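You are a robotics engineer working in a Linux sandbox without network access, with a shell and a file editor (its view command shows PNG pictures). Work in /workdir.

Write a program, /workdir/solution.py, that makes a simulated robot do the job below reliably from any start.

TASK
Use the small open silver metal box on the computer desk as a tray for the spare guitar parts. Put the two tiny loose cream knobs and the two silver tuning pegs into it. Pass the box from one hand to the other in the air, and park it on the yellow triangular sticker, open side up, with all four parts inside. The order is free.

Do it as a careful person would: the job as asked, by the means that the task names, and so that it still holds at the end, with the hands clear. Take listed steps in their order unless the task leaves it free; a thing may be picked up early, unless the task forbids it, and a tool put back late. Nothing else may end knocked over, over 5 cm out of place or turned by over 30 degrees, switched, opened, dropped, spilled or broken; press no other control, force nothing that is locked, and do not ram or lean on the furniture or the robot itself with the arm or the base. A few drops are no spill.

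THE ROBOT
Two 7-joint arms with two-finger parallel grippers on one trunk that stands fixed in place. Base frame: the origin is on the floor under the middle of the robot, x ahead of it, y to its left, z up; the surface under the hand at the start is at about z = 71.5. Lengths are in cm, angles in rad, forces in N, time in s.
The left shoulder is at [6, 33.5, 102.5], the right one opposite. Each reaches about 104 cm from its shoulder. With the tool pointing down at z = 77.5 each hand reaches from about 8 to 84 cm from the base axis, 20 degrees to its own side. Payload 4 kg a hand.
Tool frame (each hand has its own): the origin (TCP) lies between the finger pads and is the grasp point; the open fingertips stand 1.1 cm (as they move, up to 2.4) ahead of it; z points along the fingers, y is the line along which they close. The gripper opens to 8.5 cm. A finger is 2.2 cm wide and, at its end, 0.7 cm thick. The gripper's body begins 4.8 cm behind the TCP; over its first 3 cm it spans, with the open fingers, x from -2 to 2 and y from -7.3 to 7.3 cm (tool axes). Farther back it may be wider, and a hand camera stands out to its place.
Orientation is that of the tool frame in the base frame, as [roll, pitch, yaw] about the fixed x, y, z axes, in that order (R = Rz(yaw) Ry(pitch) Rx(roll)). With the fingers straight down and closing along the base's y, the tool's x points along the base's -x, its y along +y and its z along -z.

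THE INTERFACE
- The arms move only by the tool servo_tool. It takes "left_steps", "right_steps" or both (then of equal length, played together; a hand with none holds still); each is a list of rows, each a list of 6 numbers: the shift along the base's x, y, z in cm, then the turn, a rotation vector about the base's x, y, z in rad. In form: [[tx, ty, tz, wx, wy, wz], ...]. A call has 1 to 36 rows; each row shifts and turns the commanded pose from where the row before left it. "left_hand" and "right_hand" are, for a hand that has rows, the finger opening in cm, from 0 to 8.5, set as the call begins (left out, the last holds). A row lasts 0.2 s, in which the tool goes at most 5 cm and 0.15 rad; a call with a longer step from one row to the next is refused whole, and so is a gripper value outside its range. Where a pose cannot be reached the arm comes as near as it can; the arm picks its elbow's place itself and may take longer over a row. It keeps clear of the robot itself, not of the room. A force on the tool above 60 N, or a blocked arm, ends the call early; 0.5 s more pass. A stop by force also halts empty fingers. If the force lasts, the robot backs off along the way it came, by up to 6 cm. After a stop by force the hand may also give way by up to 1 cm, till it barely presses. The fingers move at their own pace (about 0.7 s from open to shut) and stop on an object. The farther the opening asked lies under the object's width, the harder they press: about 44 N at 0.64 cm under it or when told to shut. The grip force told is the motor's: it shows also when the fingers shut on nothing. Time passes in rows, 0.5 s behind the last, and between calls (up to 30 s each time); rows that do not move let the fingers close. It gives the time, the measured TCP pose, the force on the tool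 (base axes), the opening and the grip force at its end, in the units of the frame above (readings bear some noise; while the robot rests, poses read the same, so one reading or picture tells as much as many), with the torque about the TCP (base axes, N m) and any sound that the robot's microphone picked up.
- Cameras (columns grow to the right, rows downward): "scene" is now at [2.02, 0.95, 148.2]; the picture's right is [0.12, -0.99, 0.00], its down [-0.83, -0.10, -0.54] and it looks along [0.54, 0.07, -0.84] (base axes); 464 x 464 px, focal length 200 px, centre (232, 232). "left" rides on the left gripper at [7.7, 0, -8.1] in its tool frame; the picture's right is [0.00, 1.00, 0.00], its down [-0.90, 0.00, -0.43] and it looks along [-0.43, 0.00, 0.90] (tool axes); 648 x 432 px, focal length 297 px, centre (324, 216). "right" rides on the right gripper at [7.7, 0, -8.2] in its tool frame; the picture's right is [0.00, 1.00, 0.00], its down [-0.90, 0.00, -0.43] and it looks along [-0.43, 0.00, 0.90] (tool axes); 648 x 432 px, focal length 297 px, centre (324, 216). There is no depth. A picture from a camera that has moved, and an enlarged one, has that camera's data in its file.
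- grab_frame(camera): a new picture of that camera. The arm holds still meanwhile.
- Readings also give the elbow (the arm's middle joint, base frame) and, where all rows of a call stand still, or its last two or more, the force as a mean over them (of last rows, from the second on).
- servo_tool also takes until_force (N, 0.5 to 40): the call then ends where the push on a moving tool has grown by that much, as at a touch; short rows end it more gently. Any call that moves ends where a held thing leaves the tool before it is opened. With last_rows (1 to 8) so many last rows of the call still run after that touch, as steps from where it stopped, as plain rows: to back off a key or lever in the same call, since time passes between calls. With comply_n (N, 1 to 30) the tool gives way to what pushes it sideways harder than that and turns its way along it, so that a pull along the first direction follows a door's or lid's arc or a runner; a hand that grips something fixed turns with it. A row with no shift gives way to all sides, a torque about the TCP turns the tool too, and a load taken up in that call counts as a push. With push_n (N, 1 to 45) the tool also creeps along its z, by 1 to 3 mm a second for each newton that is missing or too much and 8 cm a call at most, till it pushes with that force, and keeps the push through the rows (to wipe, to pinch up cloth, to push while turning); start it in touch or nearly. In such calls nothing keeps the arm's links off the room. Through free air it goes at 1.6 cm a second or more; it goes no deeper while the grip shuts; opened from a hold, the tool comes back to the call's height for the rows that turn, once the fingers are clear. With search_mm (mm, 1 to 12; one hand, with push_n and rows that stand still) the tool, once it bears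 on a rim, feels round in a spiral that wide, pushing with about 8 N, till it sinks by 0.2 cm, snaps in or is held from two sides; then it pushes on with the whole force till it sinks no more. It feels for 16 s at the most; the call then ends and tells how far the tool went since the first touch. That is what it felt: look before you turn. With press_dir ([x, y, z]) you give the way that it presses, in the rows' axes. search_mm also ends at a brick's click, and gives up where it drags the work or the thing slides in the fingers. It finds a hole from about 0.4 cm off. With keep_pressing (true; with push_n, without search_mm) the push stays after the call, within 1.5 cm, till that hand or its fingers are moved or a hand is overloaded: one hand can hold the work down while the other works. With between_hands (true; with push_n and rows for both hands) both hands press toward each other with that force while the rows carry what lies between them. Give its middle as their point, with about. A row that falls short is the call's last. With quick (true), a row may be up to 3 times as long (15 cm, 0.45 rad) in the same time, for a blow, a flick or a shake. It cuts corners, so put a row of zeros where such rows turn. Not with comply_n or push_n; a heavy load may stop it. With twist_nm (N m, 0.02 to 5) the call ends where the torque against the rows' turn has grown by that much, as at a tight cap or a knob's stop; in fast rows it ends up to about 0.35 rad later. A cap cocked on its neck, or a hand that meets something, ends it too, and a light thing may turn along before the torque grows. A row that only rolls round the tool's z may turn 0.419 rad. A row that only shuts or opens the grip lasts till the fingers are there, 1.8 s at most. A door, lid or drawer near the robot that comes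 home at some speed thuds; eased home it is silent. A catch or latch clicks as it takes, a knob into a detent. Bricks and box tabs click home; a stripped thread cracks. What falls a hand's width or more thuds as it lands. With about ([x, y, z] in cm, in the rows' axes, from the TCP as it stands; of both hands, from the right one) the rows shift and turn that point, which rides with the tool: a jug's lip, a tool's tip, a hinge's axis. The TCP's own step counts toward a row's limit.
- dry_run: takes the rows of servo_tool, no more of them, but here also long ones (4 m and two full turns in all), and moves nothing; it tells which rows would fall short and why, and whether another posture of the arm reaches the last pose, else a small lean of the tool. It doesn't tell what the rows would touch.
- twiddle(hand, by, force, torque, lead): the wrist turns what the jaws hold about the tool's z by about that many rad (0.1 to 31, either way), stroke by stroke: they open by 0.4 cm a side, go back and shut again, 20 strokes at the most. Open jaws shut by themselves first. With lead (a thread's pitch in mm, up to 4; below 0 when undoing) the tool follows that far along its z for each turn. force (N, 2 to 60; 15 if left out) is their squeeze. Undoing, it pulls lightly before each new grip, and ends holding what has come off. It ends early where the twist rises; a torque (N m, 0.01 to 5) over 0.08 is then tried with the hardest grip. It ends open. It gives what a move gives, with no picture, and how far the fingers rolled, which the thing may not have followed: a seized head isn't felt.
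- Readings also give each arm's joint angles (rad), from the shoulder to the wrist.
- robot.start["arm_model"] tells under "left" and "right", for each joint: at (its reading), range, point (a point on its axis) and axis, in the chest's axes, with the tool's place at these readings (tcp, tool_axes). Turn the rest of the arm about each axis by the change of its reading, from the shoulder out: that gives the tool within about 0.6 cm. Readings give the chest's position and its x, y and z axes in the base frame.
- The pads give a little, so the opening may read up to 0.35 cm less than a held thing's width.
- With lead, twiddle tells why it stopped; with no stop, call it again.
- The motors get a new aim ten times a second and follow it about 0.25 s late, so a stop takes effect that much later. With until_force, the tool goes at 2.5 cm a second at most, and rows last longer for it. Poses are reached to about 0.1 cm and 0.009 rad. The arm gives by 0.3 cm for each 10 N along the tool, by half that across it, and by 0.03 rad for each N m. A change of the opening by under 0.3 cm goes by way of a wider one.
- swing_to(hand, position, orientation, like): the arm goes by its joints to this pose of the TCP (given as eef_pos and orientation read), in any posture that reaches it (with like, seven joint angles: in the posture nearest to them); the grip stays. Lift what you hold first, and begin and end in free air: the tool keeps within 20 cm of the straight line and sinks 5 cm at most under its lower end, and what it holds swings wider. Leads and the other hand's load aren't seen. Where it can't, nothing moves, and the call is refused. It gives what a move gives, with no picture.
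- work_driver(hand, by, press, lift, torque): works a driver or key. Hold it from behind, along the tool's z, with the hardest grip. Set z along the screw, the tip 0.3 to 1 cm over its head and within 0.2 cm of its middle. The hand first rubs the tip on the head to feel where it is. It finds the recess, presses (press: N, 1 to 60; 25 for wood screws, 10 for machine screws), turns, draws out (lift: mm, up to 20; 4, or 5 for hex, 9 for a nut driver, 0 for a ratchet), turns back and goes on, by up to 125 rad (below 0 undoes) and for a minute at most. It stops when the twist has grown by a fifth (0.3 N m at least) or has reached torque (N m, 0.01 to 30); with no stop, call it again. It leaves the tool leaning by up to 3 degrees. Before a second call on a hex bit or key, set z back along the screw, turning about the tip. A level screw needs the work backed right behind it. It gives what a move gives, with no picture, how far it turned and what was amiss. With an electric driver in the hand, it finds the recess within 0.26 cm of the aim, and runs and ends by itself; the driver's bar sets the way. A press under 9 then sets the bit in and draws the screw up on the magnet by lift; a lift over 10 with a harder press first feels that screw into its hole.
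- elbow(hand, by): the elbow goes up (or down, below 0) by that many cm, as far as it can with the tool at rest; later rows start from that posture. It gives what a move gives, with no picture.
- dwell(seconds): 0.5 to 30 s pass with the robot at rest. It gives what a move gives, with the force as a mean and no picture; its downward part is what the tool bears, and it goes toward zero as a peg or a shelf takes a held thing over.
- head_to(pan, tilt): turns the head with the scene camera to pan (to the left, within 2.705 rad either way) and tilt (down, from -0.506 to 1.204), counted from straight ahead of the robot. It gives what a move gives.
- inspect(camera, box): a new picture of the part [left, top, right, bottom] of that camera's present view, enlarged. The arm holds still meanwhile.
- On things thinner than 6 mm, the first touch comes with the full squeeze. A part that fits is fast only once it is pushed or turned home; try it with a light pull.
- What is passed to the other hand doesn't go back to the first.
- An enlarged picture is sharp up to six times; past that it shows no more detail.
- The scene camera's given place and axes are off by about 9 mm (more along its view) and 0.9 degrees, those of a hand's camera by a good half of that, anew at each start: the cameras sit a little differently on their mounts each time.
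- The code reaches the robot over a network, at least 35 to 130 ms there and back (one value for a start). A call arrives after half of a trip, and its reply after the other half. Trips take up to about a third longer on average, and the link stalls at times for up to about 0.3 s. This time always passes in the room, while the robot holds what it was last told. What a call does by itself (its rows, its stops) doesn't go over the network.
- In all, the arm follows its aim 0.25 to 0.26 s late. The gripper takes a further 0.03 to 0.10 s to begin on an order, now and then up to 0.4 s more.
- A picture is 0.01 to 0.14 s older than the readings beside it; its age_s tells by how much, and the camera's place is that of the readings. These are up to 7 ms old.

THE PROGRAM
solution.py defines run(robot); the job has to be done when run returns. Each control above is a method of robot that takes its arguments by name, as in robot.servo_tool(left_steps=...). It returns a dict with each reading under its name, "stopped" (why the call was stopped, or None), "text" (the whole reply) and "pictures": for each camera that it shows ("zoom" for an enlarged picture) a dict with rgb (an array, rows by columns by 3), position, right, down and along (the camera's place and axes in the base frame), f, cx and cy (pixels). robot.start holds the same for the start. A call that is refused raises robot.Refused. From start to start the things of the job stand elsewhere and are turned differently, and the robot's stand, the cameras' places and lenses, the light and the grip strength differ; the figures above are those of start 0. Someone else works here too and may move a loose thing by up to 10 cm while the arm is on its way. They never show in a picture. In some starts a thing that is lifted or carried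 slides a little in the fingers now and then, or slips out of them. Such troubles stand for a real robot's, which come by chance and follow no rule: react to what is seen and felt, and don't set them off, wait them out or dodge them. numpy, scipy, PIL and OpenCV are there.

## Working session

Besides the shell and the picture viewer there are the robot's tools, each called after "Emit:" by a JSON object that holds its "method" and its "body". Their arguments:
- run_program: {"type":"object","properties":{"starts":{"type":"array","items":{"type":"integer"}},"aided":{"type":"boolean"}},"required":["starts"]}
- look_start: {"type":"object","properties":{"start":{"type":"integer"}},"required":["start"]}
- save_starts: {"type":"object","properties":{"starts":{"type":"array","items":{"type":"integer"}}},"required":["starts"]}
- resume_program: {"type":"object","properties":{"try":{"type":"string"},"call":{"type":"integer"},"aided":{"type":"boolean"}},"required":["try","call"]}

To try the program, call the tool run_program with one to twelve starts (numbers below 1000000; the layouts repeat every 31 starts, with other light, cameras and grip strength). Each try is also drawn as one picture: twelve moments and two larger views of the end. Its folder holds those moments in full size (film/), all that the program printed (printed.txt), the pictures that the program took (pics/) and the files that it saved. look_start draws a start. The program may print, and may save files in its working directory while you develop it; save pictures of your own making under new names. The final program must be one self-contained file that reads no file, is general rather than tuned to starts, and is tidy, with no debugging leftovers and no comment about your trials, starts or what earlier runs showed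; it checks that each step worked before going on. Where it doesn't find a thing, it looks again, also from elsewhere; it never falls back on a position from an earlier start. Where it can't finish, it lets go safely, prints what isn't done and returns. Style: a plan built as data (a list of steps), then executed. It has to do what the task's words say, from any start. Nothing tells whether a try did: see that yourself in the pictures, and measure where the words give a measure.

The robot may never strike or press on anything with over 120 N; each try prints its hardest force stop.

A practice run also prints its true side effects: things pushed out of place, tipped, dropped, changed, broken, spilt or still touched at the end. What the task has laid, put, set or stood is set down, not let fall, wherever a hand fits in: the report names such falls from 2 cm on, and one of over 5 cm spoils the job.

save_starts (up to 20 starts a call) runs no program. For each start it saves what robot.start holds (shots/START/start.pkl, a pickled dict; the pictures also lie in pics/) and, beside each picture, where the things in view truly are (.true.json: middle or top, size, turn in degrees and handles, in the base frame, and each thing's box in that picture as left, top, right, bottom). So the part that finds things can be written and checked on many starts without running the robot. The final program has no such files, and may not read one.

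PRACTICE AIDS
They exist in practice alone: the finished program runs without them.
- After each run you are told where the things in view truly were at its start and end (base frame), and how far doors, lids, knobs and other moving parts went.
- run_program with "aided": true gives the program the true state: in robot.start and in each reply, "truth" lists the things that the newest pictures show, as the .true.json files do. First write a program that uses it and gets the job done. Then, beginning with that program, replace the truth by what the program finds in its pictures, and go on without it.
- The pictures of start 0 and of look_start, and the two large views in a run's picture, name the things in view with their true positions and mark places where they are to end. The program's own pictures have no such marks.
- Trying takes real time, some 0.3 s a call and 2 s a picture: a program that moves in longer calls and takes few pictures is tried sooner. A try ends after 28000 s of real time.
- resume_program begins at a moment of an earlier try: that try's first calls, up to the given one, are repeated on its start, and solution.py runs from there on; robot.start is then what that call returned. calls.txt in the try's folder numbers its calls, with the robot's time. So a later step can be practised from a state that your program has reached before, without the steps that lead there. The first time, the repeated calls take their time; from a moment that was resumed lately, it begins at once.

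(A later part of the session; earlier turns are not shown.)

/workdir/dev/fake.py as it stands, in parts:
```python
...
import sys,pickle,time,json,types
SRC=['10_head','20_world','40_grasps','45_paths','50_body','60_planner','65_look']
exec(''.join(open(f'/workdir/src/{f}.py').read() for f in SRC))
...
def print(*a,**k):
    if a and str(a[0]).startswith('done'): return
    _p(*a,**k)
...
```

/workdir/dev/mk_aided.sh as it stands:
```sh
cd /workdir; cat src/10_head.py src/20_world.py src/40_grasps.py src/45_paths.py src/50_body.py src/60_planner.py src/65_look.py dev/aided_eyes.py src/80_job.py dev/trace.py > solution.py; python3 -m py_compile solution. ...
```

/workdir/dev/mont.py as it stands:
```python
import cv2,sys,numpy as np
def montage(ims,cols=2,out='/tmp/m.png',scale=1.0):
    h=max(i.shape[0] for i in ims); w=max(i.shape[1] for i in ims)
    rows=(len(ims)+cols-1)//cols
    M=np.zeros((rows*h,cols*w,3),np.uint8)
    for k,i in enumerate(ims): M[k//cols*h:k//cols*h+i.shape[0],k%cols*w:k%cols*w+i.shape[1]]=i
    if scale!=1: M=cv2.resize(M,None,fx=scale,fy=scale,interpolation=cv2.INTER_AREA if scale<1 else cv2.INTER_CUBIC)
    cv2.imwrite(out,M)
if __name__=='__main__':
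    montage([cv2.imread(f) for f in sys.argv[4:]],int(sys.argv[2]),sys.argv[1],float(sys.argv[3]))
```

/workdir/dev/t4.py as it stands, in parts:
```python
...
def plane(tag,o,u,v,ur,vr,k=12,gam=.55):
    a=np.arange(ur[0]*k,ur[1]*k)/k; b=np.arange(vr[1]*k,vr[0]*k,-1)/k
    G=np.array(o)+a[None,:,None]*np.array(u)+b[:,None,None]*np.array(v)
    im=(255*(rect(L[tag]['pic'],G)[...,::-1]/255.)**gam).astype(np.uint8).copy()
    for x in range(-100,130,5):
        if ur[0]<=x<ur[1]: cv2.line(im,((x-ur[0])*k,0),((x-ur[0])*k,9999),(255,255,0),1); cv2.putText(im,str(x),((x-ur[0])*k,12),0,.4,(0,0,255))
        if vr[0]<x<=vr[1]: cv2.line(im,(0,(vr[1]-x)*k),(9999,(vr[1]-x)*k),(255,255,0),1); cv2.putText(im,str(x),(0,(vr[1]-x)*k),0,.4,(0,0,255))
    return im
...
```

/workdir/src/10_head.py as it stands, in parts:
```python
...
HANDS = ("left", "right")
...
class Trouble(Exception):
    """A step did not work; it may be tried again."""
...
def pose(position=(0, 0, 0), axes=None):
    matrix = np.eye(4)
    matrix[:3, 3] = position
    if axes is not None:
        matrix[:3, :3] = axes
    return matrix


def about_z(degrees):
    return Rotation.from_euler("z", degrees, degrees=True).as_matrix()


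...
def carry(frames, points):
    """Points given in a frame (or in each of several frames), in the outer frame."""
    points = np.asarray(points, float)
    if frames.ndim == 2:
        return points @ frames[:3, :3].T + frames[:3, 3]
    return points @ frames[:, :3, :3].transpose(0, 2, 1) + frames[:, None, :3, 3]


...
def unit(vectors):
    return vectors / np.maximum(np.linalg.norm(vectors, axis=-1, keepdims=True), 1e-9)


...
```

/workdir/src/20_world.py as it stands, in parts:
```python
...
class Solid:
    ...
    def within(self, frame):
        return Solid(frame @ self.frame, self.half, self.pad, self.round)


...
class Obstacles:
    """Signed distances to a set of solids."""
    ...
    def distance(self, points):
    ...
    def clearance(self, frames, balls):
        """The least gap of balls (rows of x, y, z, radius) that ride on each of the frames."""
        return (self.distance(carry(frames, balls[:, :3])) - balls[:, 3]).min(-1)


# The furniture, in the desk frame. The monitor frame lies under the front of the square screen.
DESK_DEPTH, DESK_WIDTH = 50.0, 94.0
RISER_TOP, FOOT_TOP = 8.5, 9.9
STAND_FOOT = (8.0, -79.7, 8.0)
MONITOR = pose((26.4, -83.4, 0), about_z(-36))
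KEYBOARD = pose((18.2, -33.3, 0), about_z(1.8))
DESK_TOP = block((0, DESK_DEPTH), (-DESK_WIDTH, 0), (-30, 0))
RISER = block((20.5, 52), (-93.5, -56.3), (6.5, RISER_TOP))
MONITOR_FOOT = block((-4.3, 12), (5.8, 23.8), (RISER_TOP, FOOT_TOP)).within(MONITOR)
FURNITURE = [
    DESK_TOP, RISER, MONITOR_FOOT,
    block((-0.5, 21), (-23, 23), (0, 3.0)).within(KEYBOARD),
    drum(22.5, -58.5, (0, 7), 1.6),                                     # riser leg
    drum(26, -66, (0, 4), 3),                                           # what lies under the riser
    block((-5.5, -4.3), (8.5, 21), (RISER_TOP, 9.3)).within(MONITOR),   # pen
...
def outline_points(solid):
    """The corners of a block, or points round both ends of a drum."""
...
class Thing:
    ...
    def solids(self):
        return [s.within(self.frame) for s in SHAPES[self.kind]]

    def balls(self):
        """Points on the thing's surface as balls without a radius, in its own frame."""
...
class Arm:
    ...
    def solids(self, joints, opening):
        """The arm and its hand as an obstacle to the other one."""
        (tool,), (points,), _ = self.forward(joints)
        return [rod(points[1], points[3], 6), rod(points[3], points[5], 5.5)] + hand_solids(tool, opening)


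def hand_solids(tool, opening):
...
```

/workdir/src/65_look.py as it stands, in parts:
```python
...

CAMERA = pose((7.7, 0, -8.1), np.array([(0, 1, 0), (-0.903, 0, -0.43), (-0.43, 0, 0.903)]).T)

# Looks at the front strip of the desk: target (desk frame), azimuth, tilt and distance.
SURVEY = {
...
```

```bash
cd /workdir/runs; ls -la --time-style=full-iso 006_start*/log.pkl 006_start*/solution.py; for s in 1 2 3 5; do echo == $s; grep -E "check|load|moved|STOP|thud|trouble|no view" 006_start$s/trace.txt | cut -c1-130; done
```

```text
-rw-r--r-- 1 agent agent 16897468 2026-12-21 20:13:58.553153597 +0000 006_start1/log.pkl
-rw-r--r-- 1 agent agent    65402 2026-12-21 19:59:21.266104371 +0000 006_start1/solution.py
-rw-r--r-- 1 agent agent 15077535 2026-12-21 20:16:53.773151894 +0000 006_start2/log.pkl
-rw-r--r-- 1 agent agent    65402 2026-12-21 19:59:17.932823060 +0000 006_start2/solution.py
-rw-r--r-- 1 agent agent 18210407 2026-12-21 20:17:23.589151604 +0000 006_start3/log.pkl
-rw-r--r-- 1 agent agent    65402 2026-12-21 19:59:19.960891894 +0000 006_start3/solution.py
-rw-r--r-- 1 agent agent 17234993 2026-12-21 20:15:52.097152493 +0000 006_start5/log.pkl
-rw-r--r-- 1 agent agent    65402 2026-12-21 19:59:19.564288825 +0000 006_start5/solution.py
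== 1
  check box off [ 0. -0.  0.] 0 tilt 0
  load off [-0.01  0.03 -0.08] 0 1
  load off [-0.05  0.07 -0.06] 0 1
  load off [-0.03 -0.01 -0.16] 0 1
    #71 t123.0 servo l [ 1.15 -9.75  3.31] az61 t21 w6.61 F1.0   STOP stopped in row 10 (left hand): the force on the tool changed
  check box off [-0.04 -0.06  0.1 ] 0 tilt 0
  check knob off [0. 0. 0.] 0 tilt 0
  check box off [0. 0. 0.] 0 tilt 0
    #100 t178.4 servo r [ 4.55 -3.37  3.83] az61 t40 w0.99 F0.9   STOP stopped in row 10 (right hand): the force on the tool chang
  check knob off [ 0.06  0.   -0.16] 0 tilt 0
  check knob off [0. 0. 0.] 0 tilt 0
  check box off [ 0. -0.  0.] 0 tilt 0
    #133 t236.0 servo r [ 3.68 -5.39  3.82] az61 t35 w1.06 F1.3   STOP stopped in row 11 (right hand): the force on the tool chang
  check knob off [-0.17 -0.1  -0.17] 1 tilt 0
  check peg off [0. 0. 0.] 0 tilt 0
  check box off [ 0. -0.  0.] 0 tilt 0
    #150 t268.0 servo l [ 1.8  -8.55  7.56] az-97 t0 w0.61 F2.1   STOP stopped in row 5 (left hand): the force on the tool changed
  check peg off [-1.04  0.46 -3.36] -3 tilt 51
  moved peg [41.32 30.5  75.26] [42.2 31.2 71.9] 51
trouble (put the second peg into the box): no way to take the peg
trouble (put the second peg into the box): no way to take the peg
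trouble (put the second peg into the box): no way to take the peg
trouble (put the second peg into the box): no way to take the peg
== 2
  check box off [0. 0. 0.] 0 tilt 0
  load off [-0.    0.07 -0.09] 1 0
  load off [ 0.04  0.1  -0.06] 1 0
  load off [-0.07 -0.06 -0.09] 0 0
    #61 t138.6 servo l [ 9.84 -9.48  3.36] az34 t28 w6.6 F0.3   STOP stopped in row 11 (left hand): the force on the tool changed 
  check box off [ 0.  -0.   0.1] 1 tilt 0
  check knob off [0. 0. 0.] 0 tilt 0
  check box off [0. 0. 0.] 0 tilt 0
  check knob off [ 0.14 -0.01 -0.13] 0 tilt 0
  check knob off [0. 0. 0.] 0 tilt 0
  check box off [0. 0. 0.] 0 tilt 0
    #122 t251.6 servo r [14.21 -6.32  4.04] az36 t35 w1.02 F1.5   STOP stopped in row 10 (right hand): the force on the tool chang
  check knob off [ 0.01 -0.   -0.39] 3 tilt 0
  check peg off [-0.  0.  0.] 0 tilt 0
  check box off [-0.08  0.06  0.  ] 0 tilt 0
    #139 t283.2 servo l [12.17 -7.7   4.74] az155 t10 w0.58 F0.9   STOP stopped in row 10 (left hand): the force on the tool chang
  check peg off [-0.16 -0.24 -0.28] -5 tilt 0
  check peg off [0. 0. 0.] 0 tilt 0
    #149 t305.3 servo l [  7.69 -55.58   4.24] az19 t42 w2.58 F2.5   STOP stopped in row 8 (left hand): the force on the tool chan
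trouble (put the second peg into the box): the left hand was blocked at the peg
  check peg off [-0.   0.1  0. ] 0 tilt 0
  check box off [ 0. -0.  0.] 0 tilt 0
    #172 t352.6 servo l [11.22 -9.21  7.63] az-40 t42 w0.61 F1.0   STOP stopped in row 8 (left hand): the force on the tool change
  check peg off [-1.25 -2.13 -3.21] -4 tilt 0
  moved peg [50.98 29.73 75.21] [51.8 31.7 71.6] 96
== 3
  check box off [-0.  0.  0.] 0 tilt 0
  load off [-0.14  0.04 -0.04] 0 0
  load off [-0.15  0.01 -0.08] 0 0
  load off [-0.02  0.05 -0.06] 0 0
    #62 t120.3 servo l [ 2.15 -9.59  3.26] az64 t20 w6.64 F1.0   STOP stopped in row 9 (left hand): the force on the tool changed 
  check box off [-0.02 -0.02  0.1 ] 0 tilt 0
  check knob off [0. 0. 0.] 0 tilt 0
  check box off [0. 0. 0.] 0 tilt 0
  check knob off [ 0.04  0.06 -0.01] -2 tilt 0
  check knob off [0. 0. 0.] 0 tilt 0
  check box off [0. 0. 0.] 0 tilt 0
  check knob off [-0.1  -0.05  0.09] 1 tilt 0
  check peg off [0. 0. 0.] 0 tilt 0
trouble (put the first peg into the box): the right hand shut to 0.00 cm at the peg
  check peg off [-8.6   3.28  0.  ] -12 tilt 0
  moved peg [40.3  5.1 71.5] [40.  -4.1 71.5] 0
trouble (put the first peg into the box): the peg is no longer where it was seen
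  check peg off [0. 0. 0.] 0 tilt 0
  check box off [0. 0. 0.] 0 tilt 0
    #177 t333.4 servo l [ 4.35 -8.17  4.66] az154 t35 w0.59 F0.3   STOP stopped in row 10 (left hand): the force on the tool chang
  check peg off [-0.79 -0.68 -0.16] -54 tilt 0
  check peg off [0. 0. 0.] 0 tilt 0
  check box off [0. 0. 0.] 0 tilt 0
    #200 t379.4 servo l [ 3.05 -9.77  6.44] az154 t15 w0.56 F0.8   STOP stopped in row 10 (left hand): the force on the tool chang
  check peg off [ 0.8  -0.02 -1.58] 4 tilt 52
== 5
  check box off [-0.  0.  0.] 0 tilt 0
  load off [-0.05  0.05 -0.2 ] 0 0
  load off [-0.03  0.01 -0.2 ] 0 0
  load off [-0.03 -0.02 -0.05] 0 0
    #66 t130.9 servo l [16.24 -3.15  3.24] az-125 t20 w6.59 F0.2   STOP stopped in row 10 (left hand): the force on the tool chang
  check box off [-0.   0.   0.1] 0 tilt 0
  check knob off [0. 0. 0.] 0 tilt 0
  check box off [0. 0. 0.] 0 tilt 0
  check knob off [ 0.11  0.04 -0.28] 3 tilt 0
  check knob off [0. 0. 0.] 0 tilt 0
  check box off [0. 0. 0.] 0 tilt 0
  check knob off [ 0.05  0.09 -0.05] 1 tilt 0
  check peg off [0. 0. 0.] 0 tilt 0
  check box off [0. 0. 0.] 0 tilt 0
    #145 t281.7 servo l [11.95 -9.2   7.48] az-35 t0 w0.61 F1.1   STOP stopped in row 6 (left hand): the force on the tool changed
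  check peg off [-0.69 -1.04 -3.28] 43 tilt 54
  moved peg [51.35 29.94 75.18] [50.9 31.1 71.9] 54
  check peg off [-0. -0.  0.] 0 tilt 0
  check box off [0. 0. 0.] 0 tilt 0
    #179 t349.2 servo l [14.59 -8.39  4.65] az145 t28 w0.6 F0.7   STOP stopped in row 11 (left hand): the force on the tool change
  check peg off [ 0.16 -0.1  -0.12] 1 tilt 0
```

```bash
cd /workdir; cat > dev/logs.py <<'E'
import pickle,cv2,numpy as np,glob
def load(run):
    L=pickle.load(open(f'/workdir/runs/{run}/log.pkl','rb'))
    for l in L: l['pic']=dict(l['pic'],rgb=cv2.imdecode(l['pic']['rgb'],1))
    return L
E
cd dev; python3 - <<'E'
from logs import *; from mont import montage
ims=[]
for s in(1,2,3,5):
    L=load(f'006_start{s}')
    ims+=[l['pic']['rgb'][...,::-1] for l in L if l['tag']=='pegzoom'][:6]
montage(ims,6,'/tmp/m1.png',.45)
ims=[]
for s in(1,2,3,5):
    L=load(f'006_start{s}')
    ims+=([l['pic']['rgb'][...,::-1] for l in L if l['tag'] in('check peg','finalzoom')]+[np.zeros((432,648,3),np.uint8)]*7)[:7]
montage(ims,7,'/tmp/m2.png',.4)
E
```

```text
(no output)
```

View /tmp/m1.png

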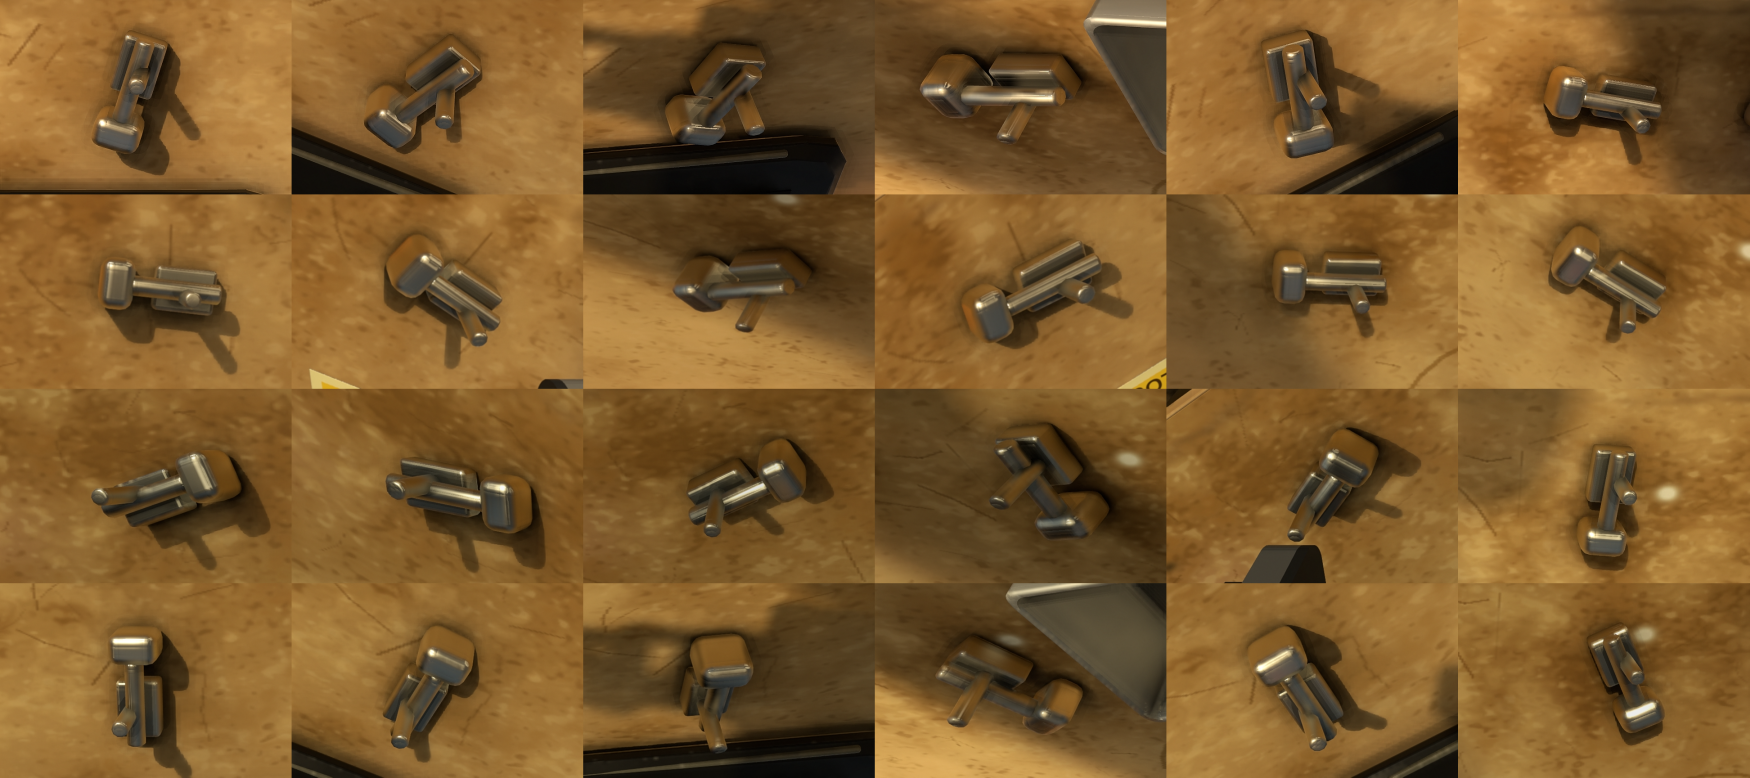

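View /tmp/m2.png

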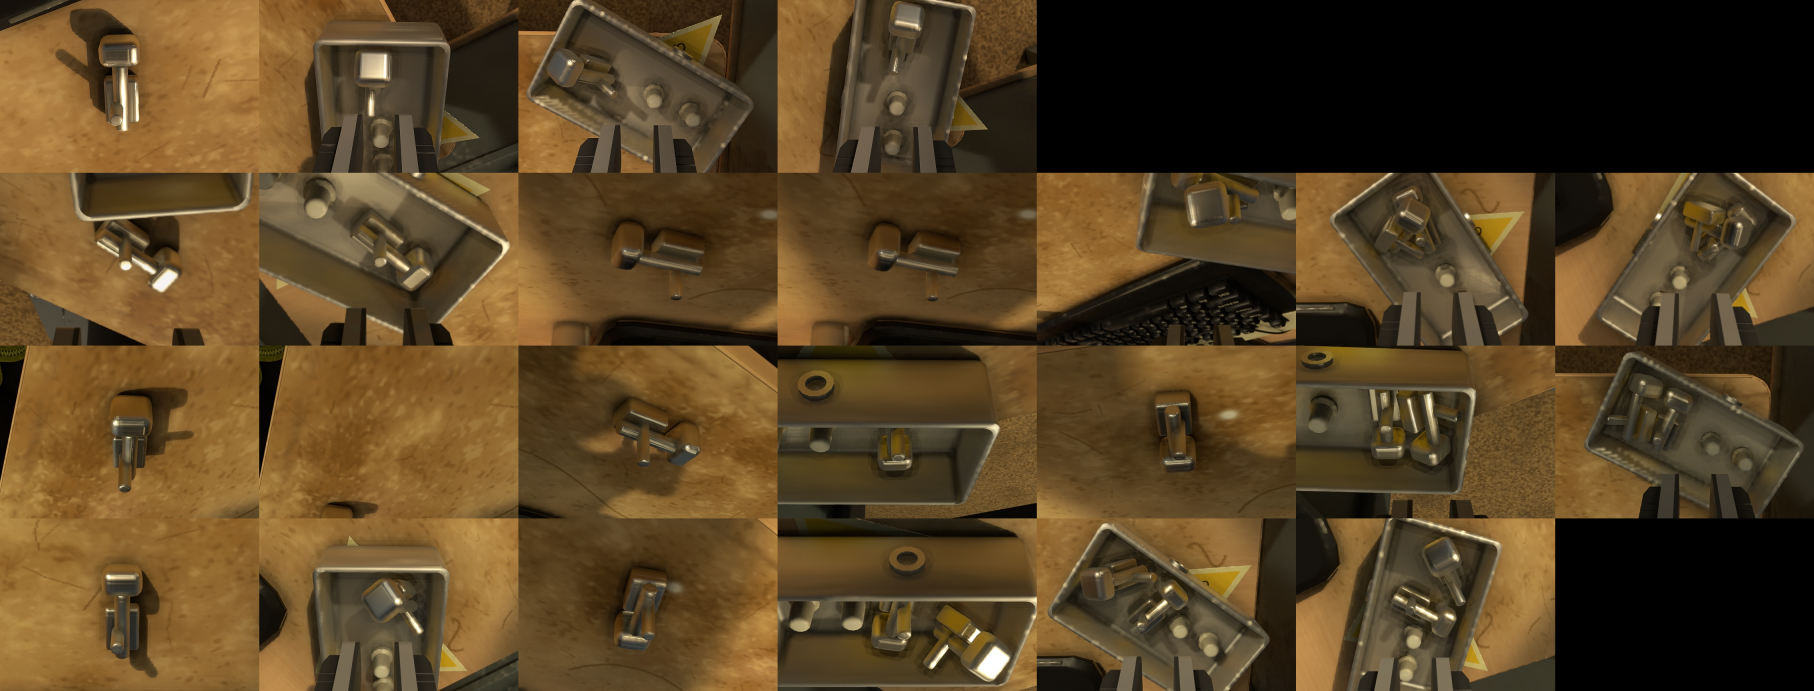

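```bash
cd /workdir; python3 - <<'E'
s=open('src/20_world.py').read()
s=s.replace('''        return (self.distance(carry(frames, balls[:, :3])) - balls[:, 3]).min(-1)
''','''        return (self.distance(carry(frames, balls[:, :3])) - balls[:, 3]).min(-1)

    def hide(self, points, eye):
        """Which of the points cannot be seen from the eye."""
        ways, lengths = unit(eye - points), np.linalg.norm(eye - points, axis=-1)
        gone, hidden = np.full(lengths.shape, 0.3), np.zeros(lengths.shape, bool)
        for _ in range(40):
            going = ~hidden & (gone < lengths - 4)
            if not going.any():
                break
            room = self.distance(points[going] + gone[going, None] * ways[going])
            hidden[going] = room < 0.05
            gone[going] += np.maximum(room, 0.4)
        return hidden
''')
open('src/20_world.py','w').write(s)
E
cat > src/62_views.py <<'E'
# ---------------------------------------------------------------- pictures

CAMERA = pose((7.7, 0, -8.1), np.array([(0, 1, 0), (-0.903, 0, -0.43), (-0.43, 0, 0.903)]).T)


def blurred(image, sigma):
    return cv2.GaussianBlur(image, (0, 0), sigma)


def plane_grid(frame, xs, ys, z, step):
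    """Points of a level plane, as rows of equal x in a frame."""
    x, y = np.meshgrid(np.arange(*xs, step), np.arange(*ys, step), indexing="ij")
    return carry(frame, np.dstack([x, y, np.full_like(x, z)]))


class View:
    """A picture with its camera's pose, which can be corrected for the way the camera sits on its mount."""

    def __init__(self, picture, hand=None, screens=None):
        self.rgb, self.focal = picture["rgb"], picture["f"]
        self.centre = np.array([picture["cx"], picture["cy"]]) - 0.5
        self.told = pose(picture["position"], np.column_stack([picture[k] for k in ("right", "down", "along")]))
        self.frame, self.hand, self.screens = self.told, hand, screens

    @property
    def eye(self):
        return self.frame[:3, 3]

    def mount(self, error):
        self.frame = self.told @ pose(error[:3], Rotation.from_rotvec(error[3:6]).as_matrix())
        return self

    def project(self, points):
        local = (points - self.eye) @ self.frame[:3, :3]
        return local[..., :2] / np.maximum(local[..., 2:], 1e-3) * self.focal + self.centre

    def on_plane(self, pixels, z):
        flat = (pixels - self.centre) / self.focal
        rays = np.concatenate([flat, np.ones_like(flat[..., :1])], -1) @ self.frame[:3, :3].T
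        return self.eye + rays * (z - self.eye[2]) / rays[..., 2:]

    def scale(self, point):
        """Pixels for a cm at a point."""
        return self.focal / max((point - self.eye) @ self.frame[:3, 2], 1)

    def frames(self, points, border=3):
        pixels = self.project(points)
        return ((pixels > border) & (pixels < np.array(self.rgb.shape[1::-1]) - border)).all(-1)

    def shows(self, points):
        """Which points lie in the picture with nothing known in front of them."""
        shown = self.frames(points)
        if self.screens and shown.any():
            shown[shown] = ~self.screens.hide(points[shown], self.eye)
        return shown

    def sample(self, image, points):
        """The values of an image of this view at a table of points."""
        pixels = np.clip(self.project(points), -1e4, 1e4).astype(np.float32)
        return cv2.remap(image, pixels, None, cv2.INTER_LINEAR, borderMode=cv2.BORDER_REPLICATE)

    def logs(self, sigma):
        """The smoothed logarithms of the colours, in which shade is only an offset."""
        return np.log(blurred(self.rgb.astype(np.float32), sigma) + 10)


def texture_matches(views, grid, reach):
    """Rows of two views' numbers and the pixels where they show the same patch of a plane."""
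    textures, shown, half, matches = [], [], 14, []
    for view in views:
        flat = view.sample(view.logs(0.5).mean(2), grid)
        textures.append(blurred(flat, 1) - blurred(flat, 4))
        shown.append(ndimage.minimum_filter(view.shows(grid[::7, ::7]), 5))
    far = half + reach
    for (a, b), i, j in itertools.product(itertools.combinations(range(len(views)), 2),
                                          range(far, grid.shape[0] - far, 14), range(far, grid.shape[1] - far, 14)):
        patch = textures[a][i - half:i + half + 1, j - half:j + half + 1]
        if shown[a][i // 7, j // 7] and shown[b][i // 7, j // 7] and 0.005 < patch.std() < 0.06:
            fit = cv2.matchTemplate(textures[b][i - far:i + far + 1, j - far:j + far + 1], patch, cv2.TM_CCOEFF_NORMED)
            u, v = np.unravel_index(fit.argmax(), fit.shape)
            if fit[u, v] > 0.7 and 0 < min(u, v) and max(u, v) < 2 * reach:
                sides = np.array([fit[u - 1:u + 2:2, v], fit[u, v - 1:v + 2:2]])
                bends = 2 * fit[u, v] - sides.sum(1)
                if bends.min() > 0.02:
                    shift = np.array([u, v]) - reach + (sides[:, 1] - sides[:, 0]) / (2 * bends)
                    there = grid[i, j] + shift @ (np.array([grid[1, 0], grid[0, 1]]) - grid[0, 0])
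                    matches.append((a, b, *views[a].project(grid[i, j]), *views[b].project(there)))
    return np.array(matches).reshape(-1, 6)


def calibrate(views, desk):
    """The error of a camera's mount (shift, turn) and the desk's height, from the wood's grain in several views."""
    found = np.r_[np.zeros(6), desk[2, 3]]
    for reach in (20, 6):
        grid = plane_grid(desk, (-5, 20), (-90, 2), found[6] - desk[2, 3], 0.12)
        matches = texture_matches([view.mount(found) for view in views], grid, reach)
        if len(matches) < 40:
            raise Trouble("too little of the desk was seen to set the camera")

        def misfit(values):
            gaps = np.zeros((len(matches), 3))
            for number, view in enumerate(views):
                first, second = matches[:, 0] == number, matches[:, 1] == number
                gaps[first] += view.mount(values).on_plane(matches[first, 2:4], values[6])
                gaps[second] -= view.on_plane(matches[second, 4:6], values[6])
            return np.r_[gaps[:, :2].ravel() / 0.05, values[:3], values[3:6] / 0.02]

        for tolerance in (5, 1):
            found = least_squares(misfit, found, loss="cauchy", f_scale=tolerance, x_scale=[1] * 3 + [0.02] * 3 + [1]).x
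    for view in views:
        view.mount(found)
    return found[:6], found[6]


E
python3 - <<'E'
s=open('/workdir/src/65_look.py').read()
a=s.index('CAMERA = pose'); b=s.index('# Looks at')
open('/workdir/src/65_look.py','w').write(s[:a]+s[b:])
E
sed -i "s/'60_planner','65_look'/'60_planner','62_views','65_look'/" dev/fake.py; sed -i 's#src/60_planner.py src/65_look.py#src/60_planner.py src/62_views.py src/65_look.py#' dev/mk_aided.sh
cat > dev/ds.py <<'E'
"""dataset helpers: logged pictures as calibrated views"""
import sys,pickle,time,json,types,os,glob
for f in sorted(glob.glob('/workdir/src/[1-6]*.py')): exec(compile(open(f).read(),f,'exec'))
from logs import load
from mont import montage
np.set_printoptions(precision=2,suppress=True,linewidth=170)
NAMES={'open pedal shell':'box','spare guitar knob':'knob','spare tuning peg':'peg'}
def true_things(truth):
    out=[]
    for t in truth:
        k=NAMES.get(t['name'])
        if k: out.append(Thing(k,pose((*t['centre'][:2],t['foot_top_z'][0]),about_z(t['yaw']+(90 if k=='box' else 0))))); out[-1].tilt=t['tilt']
    return out
def tool_of(st,h): return pose(st[h+'_eef_pos'],Rotation.from_euler('xyz',st[h+'_orientation']).as_matrix())
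def views(run):
    L=load(run); f=f'/workdir/runs/{run}/cal.pkl'; V=[]
    for l in L:
        st=l['st']; sol=[s.within(l['desk']) for s in FURNITURE[1:]]
        for h in HANDS: sol+=hand_solids(tool_of(st,h),st[h+'_width'])
        v=View(l['pic'],l['cam'],Obstacles(sol)); v.tag=l['tag']; v.truth=l['truth']; v.things=true_things(l['truth']); v.desk=l['desk']; v.st=st; v.run=run; V.append(v)
    if not os.path.exists(f):
        cal={h:calibrate([v for v in V if v.hand==h and v.tag in('up','survey')],V[-1].desk) for h in HANDS}; pickle.dump(cal,open(f,'wb')); print(run,cal)
    cal=pickle.load(open(f,'rb'))
    for v in V: v.mount(cal[v.hand][0])
    return V
def draw(v,solids,col=(0,255,0),im=None):
    im=v.rgb[...,::-1].copy() if im is None else im
    for s in solids:
        p=v.project(outline_points(s))
        if np.abs(p).max()<5000: cv2.polylines(im,[(cv2.convexHull(p.astype(np.float32))*16).astype(np.int32)],True,col,1,cv2.LINE_AA,4)
    return im
E
cd dev; export OMP_NUM_THREADS=1; time python3 - <<'E'
exec(open('ds.py').read())
for s in(1,2,3,5): V=views(f'006_start{s}')
E
```

```text
006_start1 {'left': (array([ 0.28,  0.02,  0.12, -0.  ,  0.01, -0.01]), np.float64(71.53811240724781)), 'right': (array([-0.03,  0.2 , -0.06,  0.01, -0.  ,  0.  ]), np.float64(71.44496588859057))}
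006_start2 {'left': (array([-0.39,  0.28, -0.25,  0.  ,  0.  , -0.01]), np.float64(71.55855416319858)), 'right': (array([-0.1 ,  0.79,  1.65,  0.  , -0.  , -0.  ]), np.float64(71.69781108572752))}
006_start3 {'left': (array([-0.45, -0.11, -0.69, -0.  ,  0.  , -0.  ]), np.float64(71.63890856985964)), 'right': (array([ 0.02, -0.52,  0.26,  0.  , -0.  , -0.  ]), np.float64(71.47364603592315))}
006_start5 {'left': (array([ 0.26, -0.62, -0.07, -0.01,  0.01, -0.  ]), np.float64(71.52606664768744)), 'right': (array([-0.69, -0.08,  0.03, -0.01, -0.  , -0.  ]), np.float64(71.64055058460399))}
real	0m19.722s
user	0m18.518s
sys	0m1.167s
```

```bash
cd /workdir/dev; export OMP_NUM_THREADS=1; cat > t11.py <<'E'
exec(open('ds.py').read())
for s in(1,2,3,5):
  V0=views(f'006_start{s}')
  for h in HANDS:
    V=[v for v in V0 if v.hand==h and v.tag in('up','survey')]; m,z=pickle.load(open(f'/workdir/runs/006_start{s}/cal.pkl','rb'))[h]
    grid=plane_grid(V[0].desk,(-5,20),(-90,2),z-71.5,.12); M=texture_matches(V,grid,6); f0=V[0].focal
    def mis(x,mode):
        g=np.zeros((len(M),3))
        for n,v in enumerate(V):
            a,b=M[:,0]==n,M[:,1]==n; v.mount(x); v.focal=f0*(1+x[7]*('f' in mode))
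            und=lambda p:v.centre+(p-v.centre)*(1+x[8]*('k' in mode)*(((p-v.centre)/f0)**2).sum(1,keepdims=True))
            zz=71.5 if 'z' in mode else x[6]
            g[a]+=v.on_plane(und(M[a,2:4]),zz); g[b]-=v.on_plane(und(M[b,4:6]),zz)
        return np.r_[g[:,:2].ravel()/.03,x[:3],x[3:6]/.02]
    print(s,h,len(M),f0,np.bincount(M[:,:2].astype(int).ravel()))
    for mode in('','z','f','fk'):
        r=least_squares(mis,np.r_[m,z,0,0],args=(mode,),loss='cauchy',x_scale=[1,1,1,.02,.02,.02,1,.01,.01]); print('   ',mode.ljust(3),r.x[:3],r.x[3:6]*57.3,r.x[6:]*[1,100,100],round(r.cost),round(np.median(abs(r.fun))*.3,3))
E
python3 t11.py
```

```text
1 left 915 297.2 [416 377 361 287 389]
        [0.28 0.02 0.12] [-0.17  0.43 -0.54] [71.54  0.    0.  ] 220 0.079
    z   [ 0.28 -0.    0.14] [-0.19  0.45 -0.6 ] [71.54  0.    0.  ] 231 0.08
    f   [0.29 0.   0.18] [-0.21  0.41 -0.55] [71.53 -0.25  0.  ] 202 0.071
    fk  [0.29 0.01 0.16] [-0.2   0.41 -0.55] [71.53 -0.22 -0.07] 201 0.07
1 right 892 297.2 [335 390 387 359 313]
        [-0.03  0.2  -0.06] [ 0.65 -0.17  0.08] [71.45  0.    0.  ] 307 0.108
    z   [-0.03  0.22 -0.09] [ 0.62 -0.16  0.04] [71.44  0.    0.  ] 325 0.118
    f   [-0.05  0.19 -0.12] [ 0.62 -0.13  0.06] [71.46  0.19  0.  ] 305 0.107
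    fk  [-0.05  0.19 -0.12] [ 0.62 -0.14  0.06] [71.46  0.2   0.03] 305 0.107
2 left 808 297.2 [393 327 317 262 317]
        [-0.39  0.29 -0.26] [ 0.24  0.14 -0.39] [71.56  0.    0.  ] 412 0.129
    z   [-0.41  0.25 -0.21] [ 0.23  0.21 -0.49] [71.56  0.    0.  ] 431 0.144
    f   [-0.39  0.28 -0.24] [ 0.23  0.15 -0.4 ] [71.56 -0.06  0.  ] 411 0.129
    fk  [-0.4   0.28 -0.23] [ 0.23  0.16 -0.41] [71.55 -0.07  0.05] 410 0.128
2 right 776 297.2 [210 345 361 319 317]
        [-0.09  0.78  1.66] [ 0.16 -0.16 -0.06] [71.68  0.    0.  ] 469 0.21
    z   [-0.01  0.65  1.77] [ 0.13 -0.32  0.1 ] [71.7  0.   0. ] 486 0.212
    f   [-0.08  0.78  1.61] [ 0.18 -0.17 -0.03] [71.65  0.24  0.  ] 462 0.21
    fk  [-0.07  0.75  1.64] [ 0.17 -0.2  -0.  ] [71.62  0.25  0.16] 457 0.205
3 left 899 297.2 [408 366 315 371 338]
        [-0.45 -0.11 -0.68] [-0.03  0.13 -0.08] [71.63  0.    0.  ] 358 0.118
    z   [-0.47 -0.18 -0.59] [-0.05  0.21 -0.24] [71.64  0.    0.  ] 436 0.158
    f   [-0.46 -0.15 -0.59] [-0.08  0.15 -0.1 ] [71.61 -0.35  0.  ] 314 0.113
    fk  [-0.46 -0.16 -0.53] [-0.07  0.17 -0.14] [71.59 -0.37  0.2 ] 298 0.103
3 right 937 297.2 [219 404 415 418 418]
        [ 0.02 -0.52  0.27] [ 0.26 -0.06 -0.14] [71.46  0.    0.  ] 421 0.145
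    z   [ 0.02 -0.5   0.24] [ 0.27 -0.05 -0.16] [71.47  0.    0.  ] 425 0.153
    f   [ 0.03 -0.53  0.33] [ 0.25 -0.08 -0.14] [71.47 -0.18  0.  ] 416 0.146
    fk  [ 0.03 -0.53  0.33] [ 0.25 -0.08 -0.14] [71.47 -0.19 -0.02] 416 0.146
5 left 1131 297.2 [509 461 463 363 466]
        [ 0.26 -0.62 -0.07] [-0.56  0.37 -0.04] [71.52  0.    0.  ] 357 0.097
    z   [ 0.26 -0.64 -0.05] [-0.57  0.38 -0.08] [71.53  0.    0.  ] 362 0.097
    f   [ 0.26 -0.62 -0.08] [-0.55  0.37 -0.04] [71.52  0.07  0.  ] 354 0.096
    fk  [ 0.26 -0.62 -0.08] [-0.55  0.37 -0.04] [71.52  0.07  0.01] 354 0.096
5 right 664 297.2 [162 299 315 293 259]
        [-0.69 -0.08  0.03] [-0.35 -0.07 -0.11] [71.64  0.    0.  ] 370 0.178
    z   [-0.61 -0.15  0.12] [-0.31 -0.21  0.01] [71.64  0.    0.  ] 401 0.197
    f   [-0.77 -0.03 -0.18] [-0.34  0.08 -0.18] [71.71  0.52  0.  ] 350 0.171
    fk  [-0.76 -0.06 -0.15] [-0.35  0.05 -0.16] [71.69  0.58  0.28] 336 0.168
```

```bash
cd /workdir/dev; export OMP_NUM_THREADS=1; cat > t12.py <<'E'
exec(open('ds.py').read())
V=views('006_start2')
np.set_printoptions(precision=3)
for v in V[:24]:
    d=np.linalg.inv(tool_of(v.st,v.hand))@v.told; print(v.tag.ljust(9),v.hand[0],d[:3,3],Rotation.from_matrix(CAMERA[:3,:3].T@d[:3,:3]).as_rotvec()*57.3)
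ims=[]
for s in(1,2,3,5):
    for v in [v for v in views(f'006_start{s}') if v.tag=='pegzoom'][:6:2]:
        im=None
        for t in v.things:
            if t.kind=='peg': im=draw(v,t.solids(),im=im)
        ims.append(im[40:400,110:540])
montage(ims,4,'/tmp/m1.png',1)
E
python3 t12.py
```

```text
up        l [ 7.6   -0.032 -8.17 ] [-0.01   0.009  0.087]
up        r [ 7.807 -0.101 -8.172] [ 0.129 -0.063 -0.022]
survey    l [ 7.595 -0.051 -8.245] [0.027 0.01  0.036]
pegzoom   l [ 7.608 -0.051 -8.252] [0.009 0.012 0.042]
survey    l [ 7.574 -0.059 -8.216] [ 0.047 -0.019  0.033]
pegzoom   l [ 7.566 -0.064 -8.215] [ 0.068 -0.02   0.028]
survey    l [ 7.595 -0.008 -8.149] [ 0.004 -0.069  0.034]
pegzoom   l [ 7.601  0.001 -8.141] [ 0.016 -0.061  0.025]
survey    l [ 7.574  0.037 -8.177] [ 0.107 -0.04   0.03 ]
pegzoom   l [ 7.575  0.037 -8.167] [ 0.108 -0.038  0.037]
survey    r [ 7.796 -0.124 -8.174] [0.008 0.089 0.017]
pegzoom   r [ 7.796 -0.134 -8.174] [0.001 0.091 0.054]
survey    r [ 7.825 -0.063 -8.197] [-0.023  0.01   0.048]
pegzoom   r [ 7.825 -0.063 -8.197] [-0.027  0.002  0.05 ]
survey    r [ 7.787 -0.117 -8.204] [0.052 0.057 0.057]
pegzoom   r [ 7.787 -0.127 -8.204] [0.046 0.061 0.059]
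survey    r [ 7.744 -0.029 -8.164] [-0.004 -0.097  0.016]
pegzoom   r [ 7.75  -0.043 -8.155] [-0.014 -0.089 -0.009]
check box r [ 7.759  0.086 -8.177] [-0.008 -0.047  0.   ]
load      r [ 7.78   0.085 -8.13 ] [-0.052 -0.06  -0.023]
load      l [ 7.723  0.079 -8.224] [ 0.001 -0.041 -0.04 ]
load      l [ 7.723  0.077 -8.213] [-0.082  0.02  -0.041]
check box l [ 7.613 -0.085 -8.129] [-0.059  0.099  0.064]
riser     r [ 7.703 -0.057 -8.174] [ 0.027 -0.067 -0.005]
```

View /tmp/m1.png

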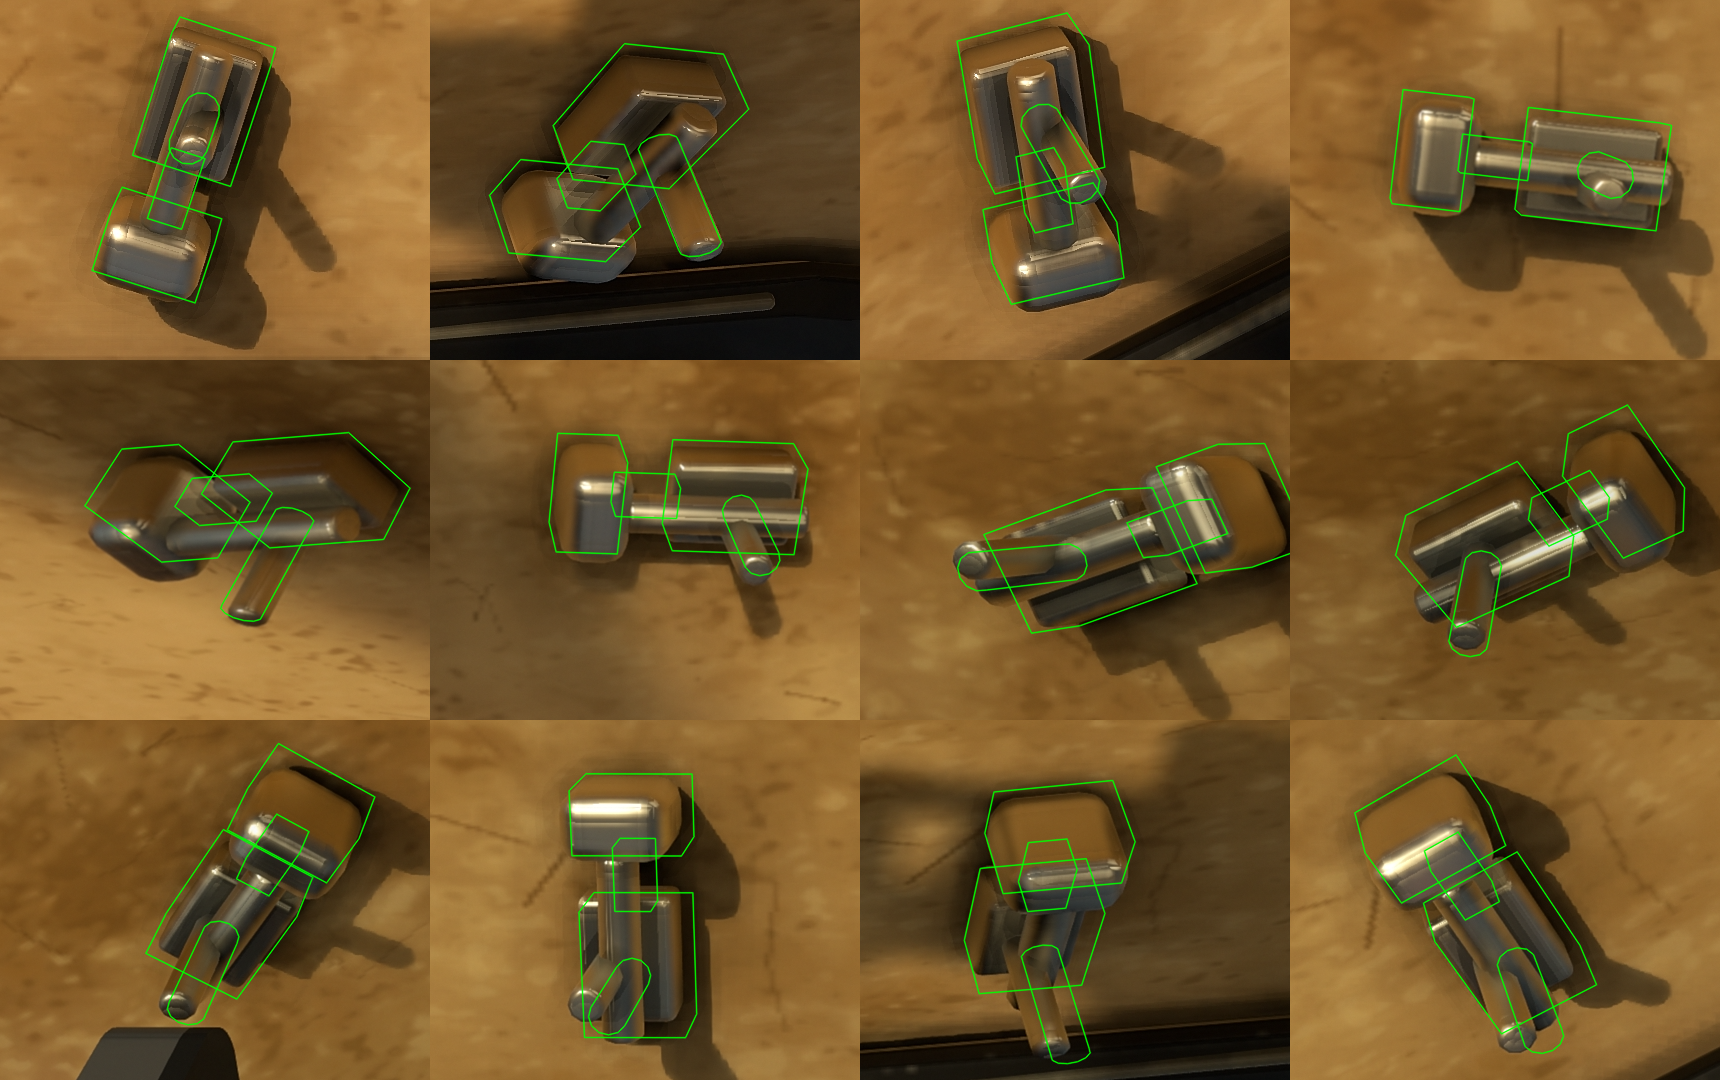

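```bash
cd /workdir/dev; export OMP_NUM_THREADS=1; cat > t13.py <<'E'
exec(open('ds.py').read())
rows=[]
for s in(2,5):
    V=[v for v in views(f'006_start{s}') if v.tag in('up','survey')]; col=[]; G=plane_grid(V[0].desk,(-3,19),(-74,2),1.3,.2); A=[];W=[]
    for v in V:
        L=v.sample(v.logs(.6),G); sh=cv2.resize(v.shows(G[::3,::3]).astype(np.uint8),G.shape[1::-1],interpolation=0)>0
        w=L[...,0]-L[...,2]; wood=np.median(w[sh&(np.arange(len(w))[:,None]>20)&(np.arange(len(w))[:,None]<100)]); g=np.clip((wood-w)/.6,0,1)
        im=np.hstack([v.sample(v.rgb,G)[...,::-1]*sh[...,None],np.dstack([g*255*sh]*3)]).astype(np.uint8); cv2.putText(im,f'{wood:.2f}',(5,15),0,.5,(255,255,255)); col.append(im)
    rows.append(np.vstack(col))
cv2.imwrite('/tmp/m1.png',np.hstack(rows))
E
python3 t13.py
```

```text
(no output)
```

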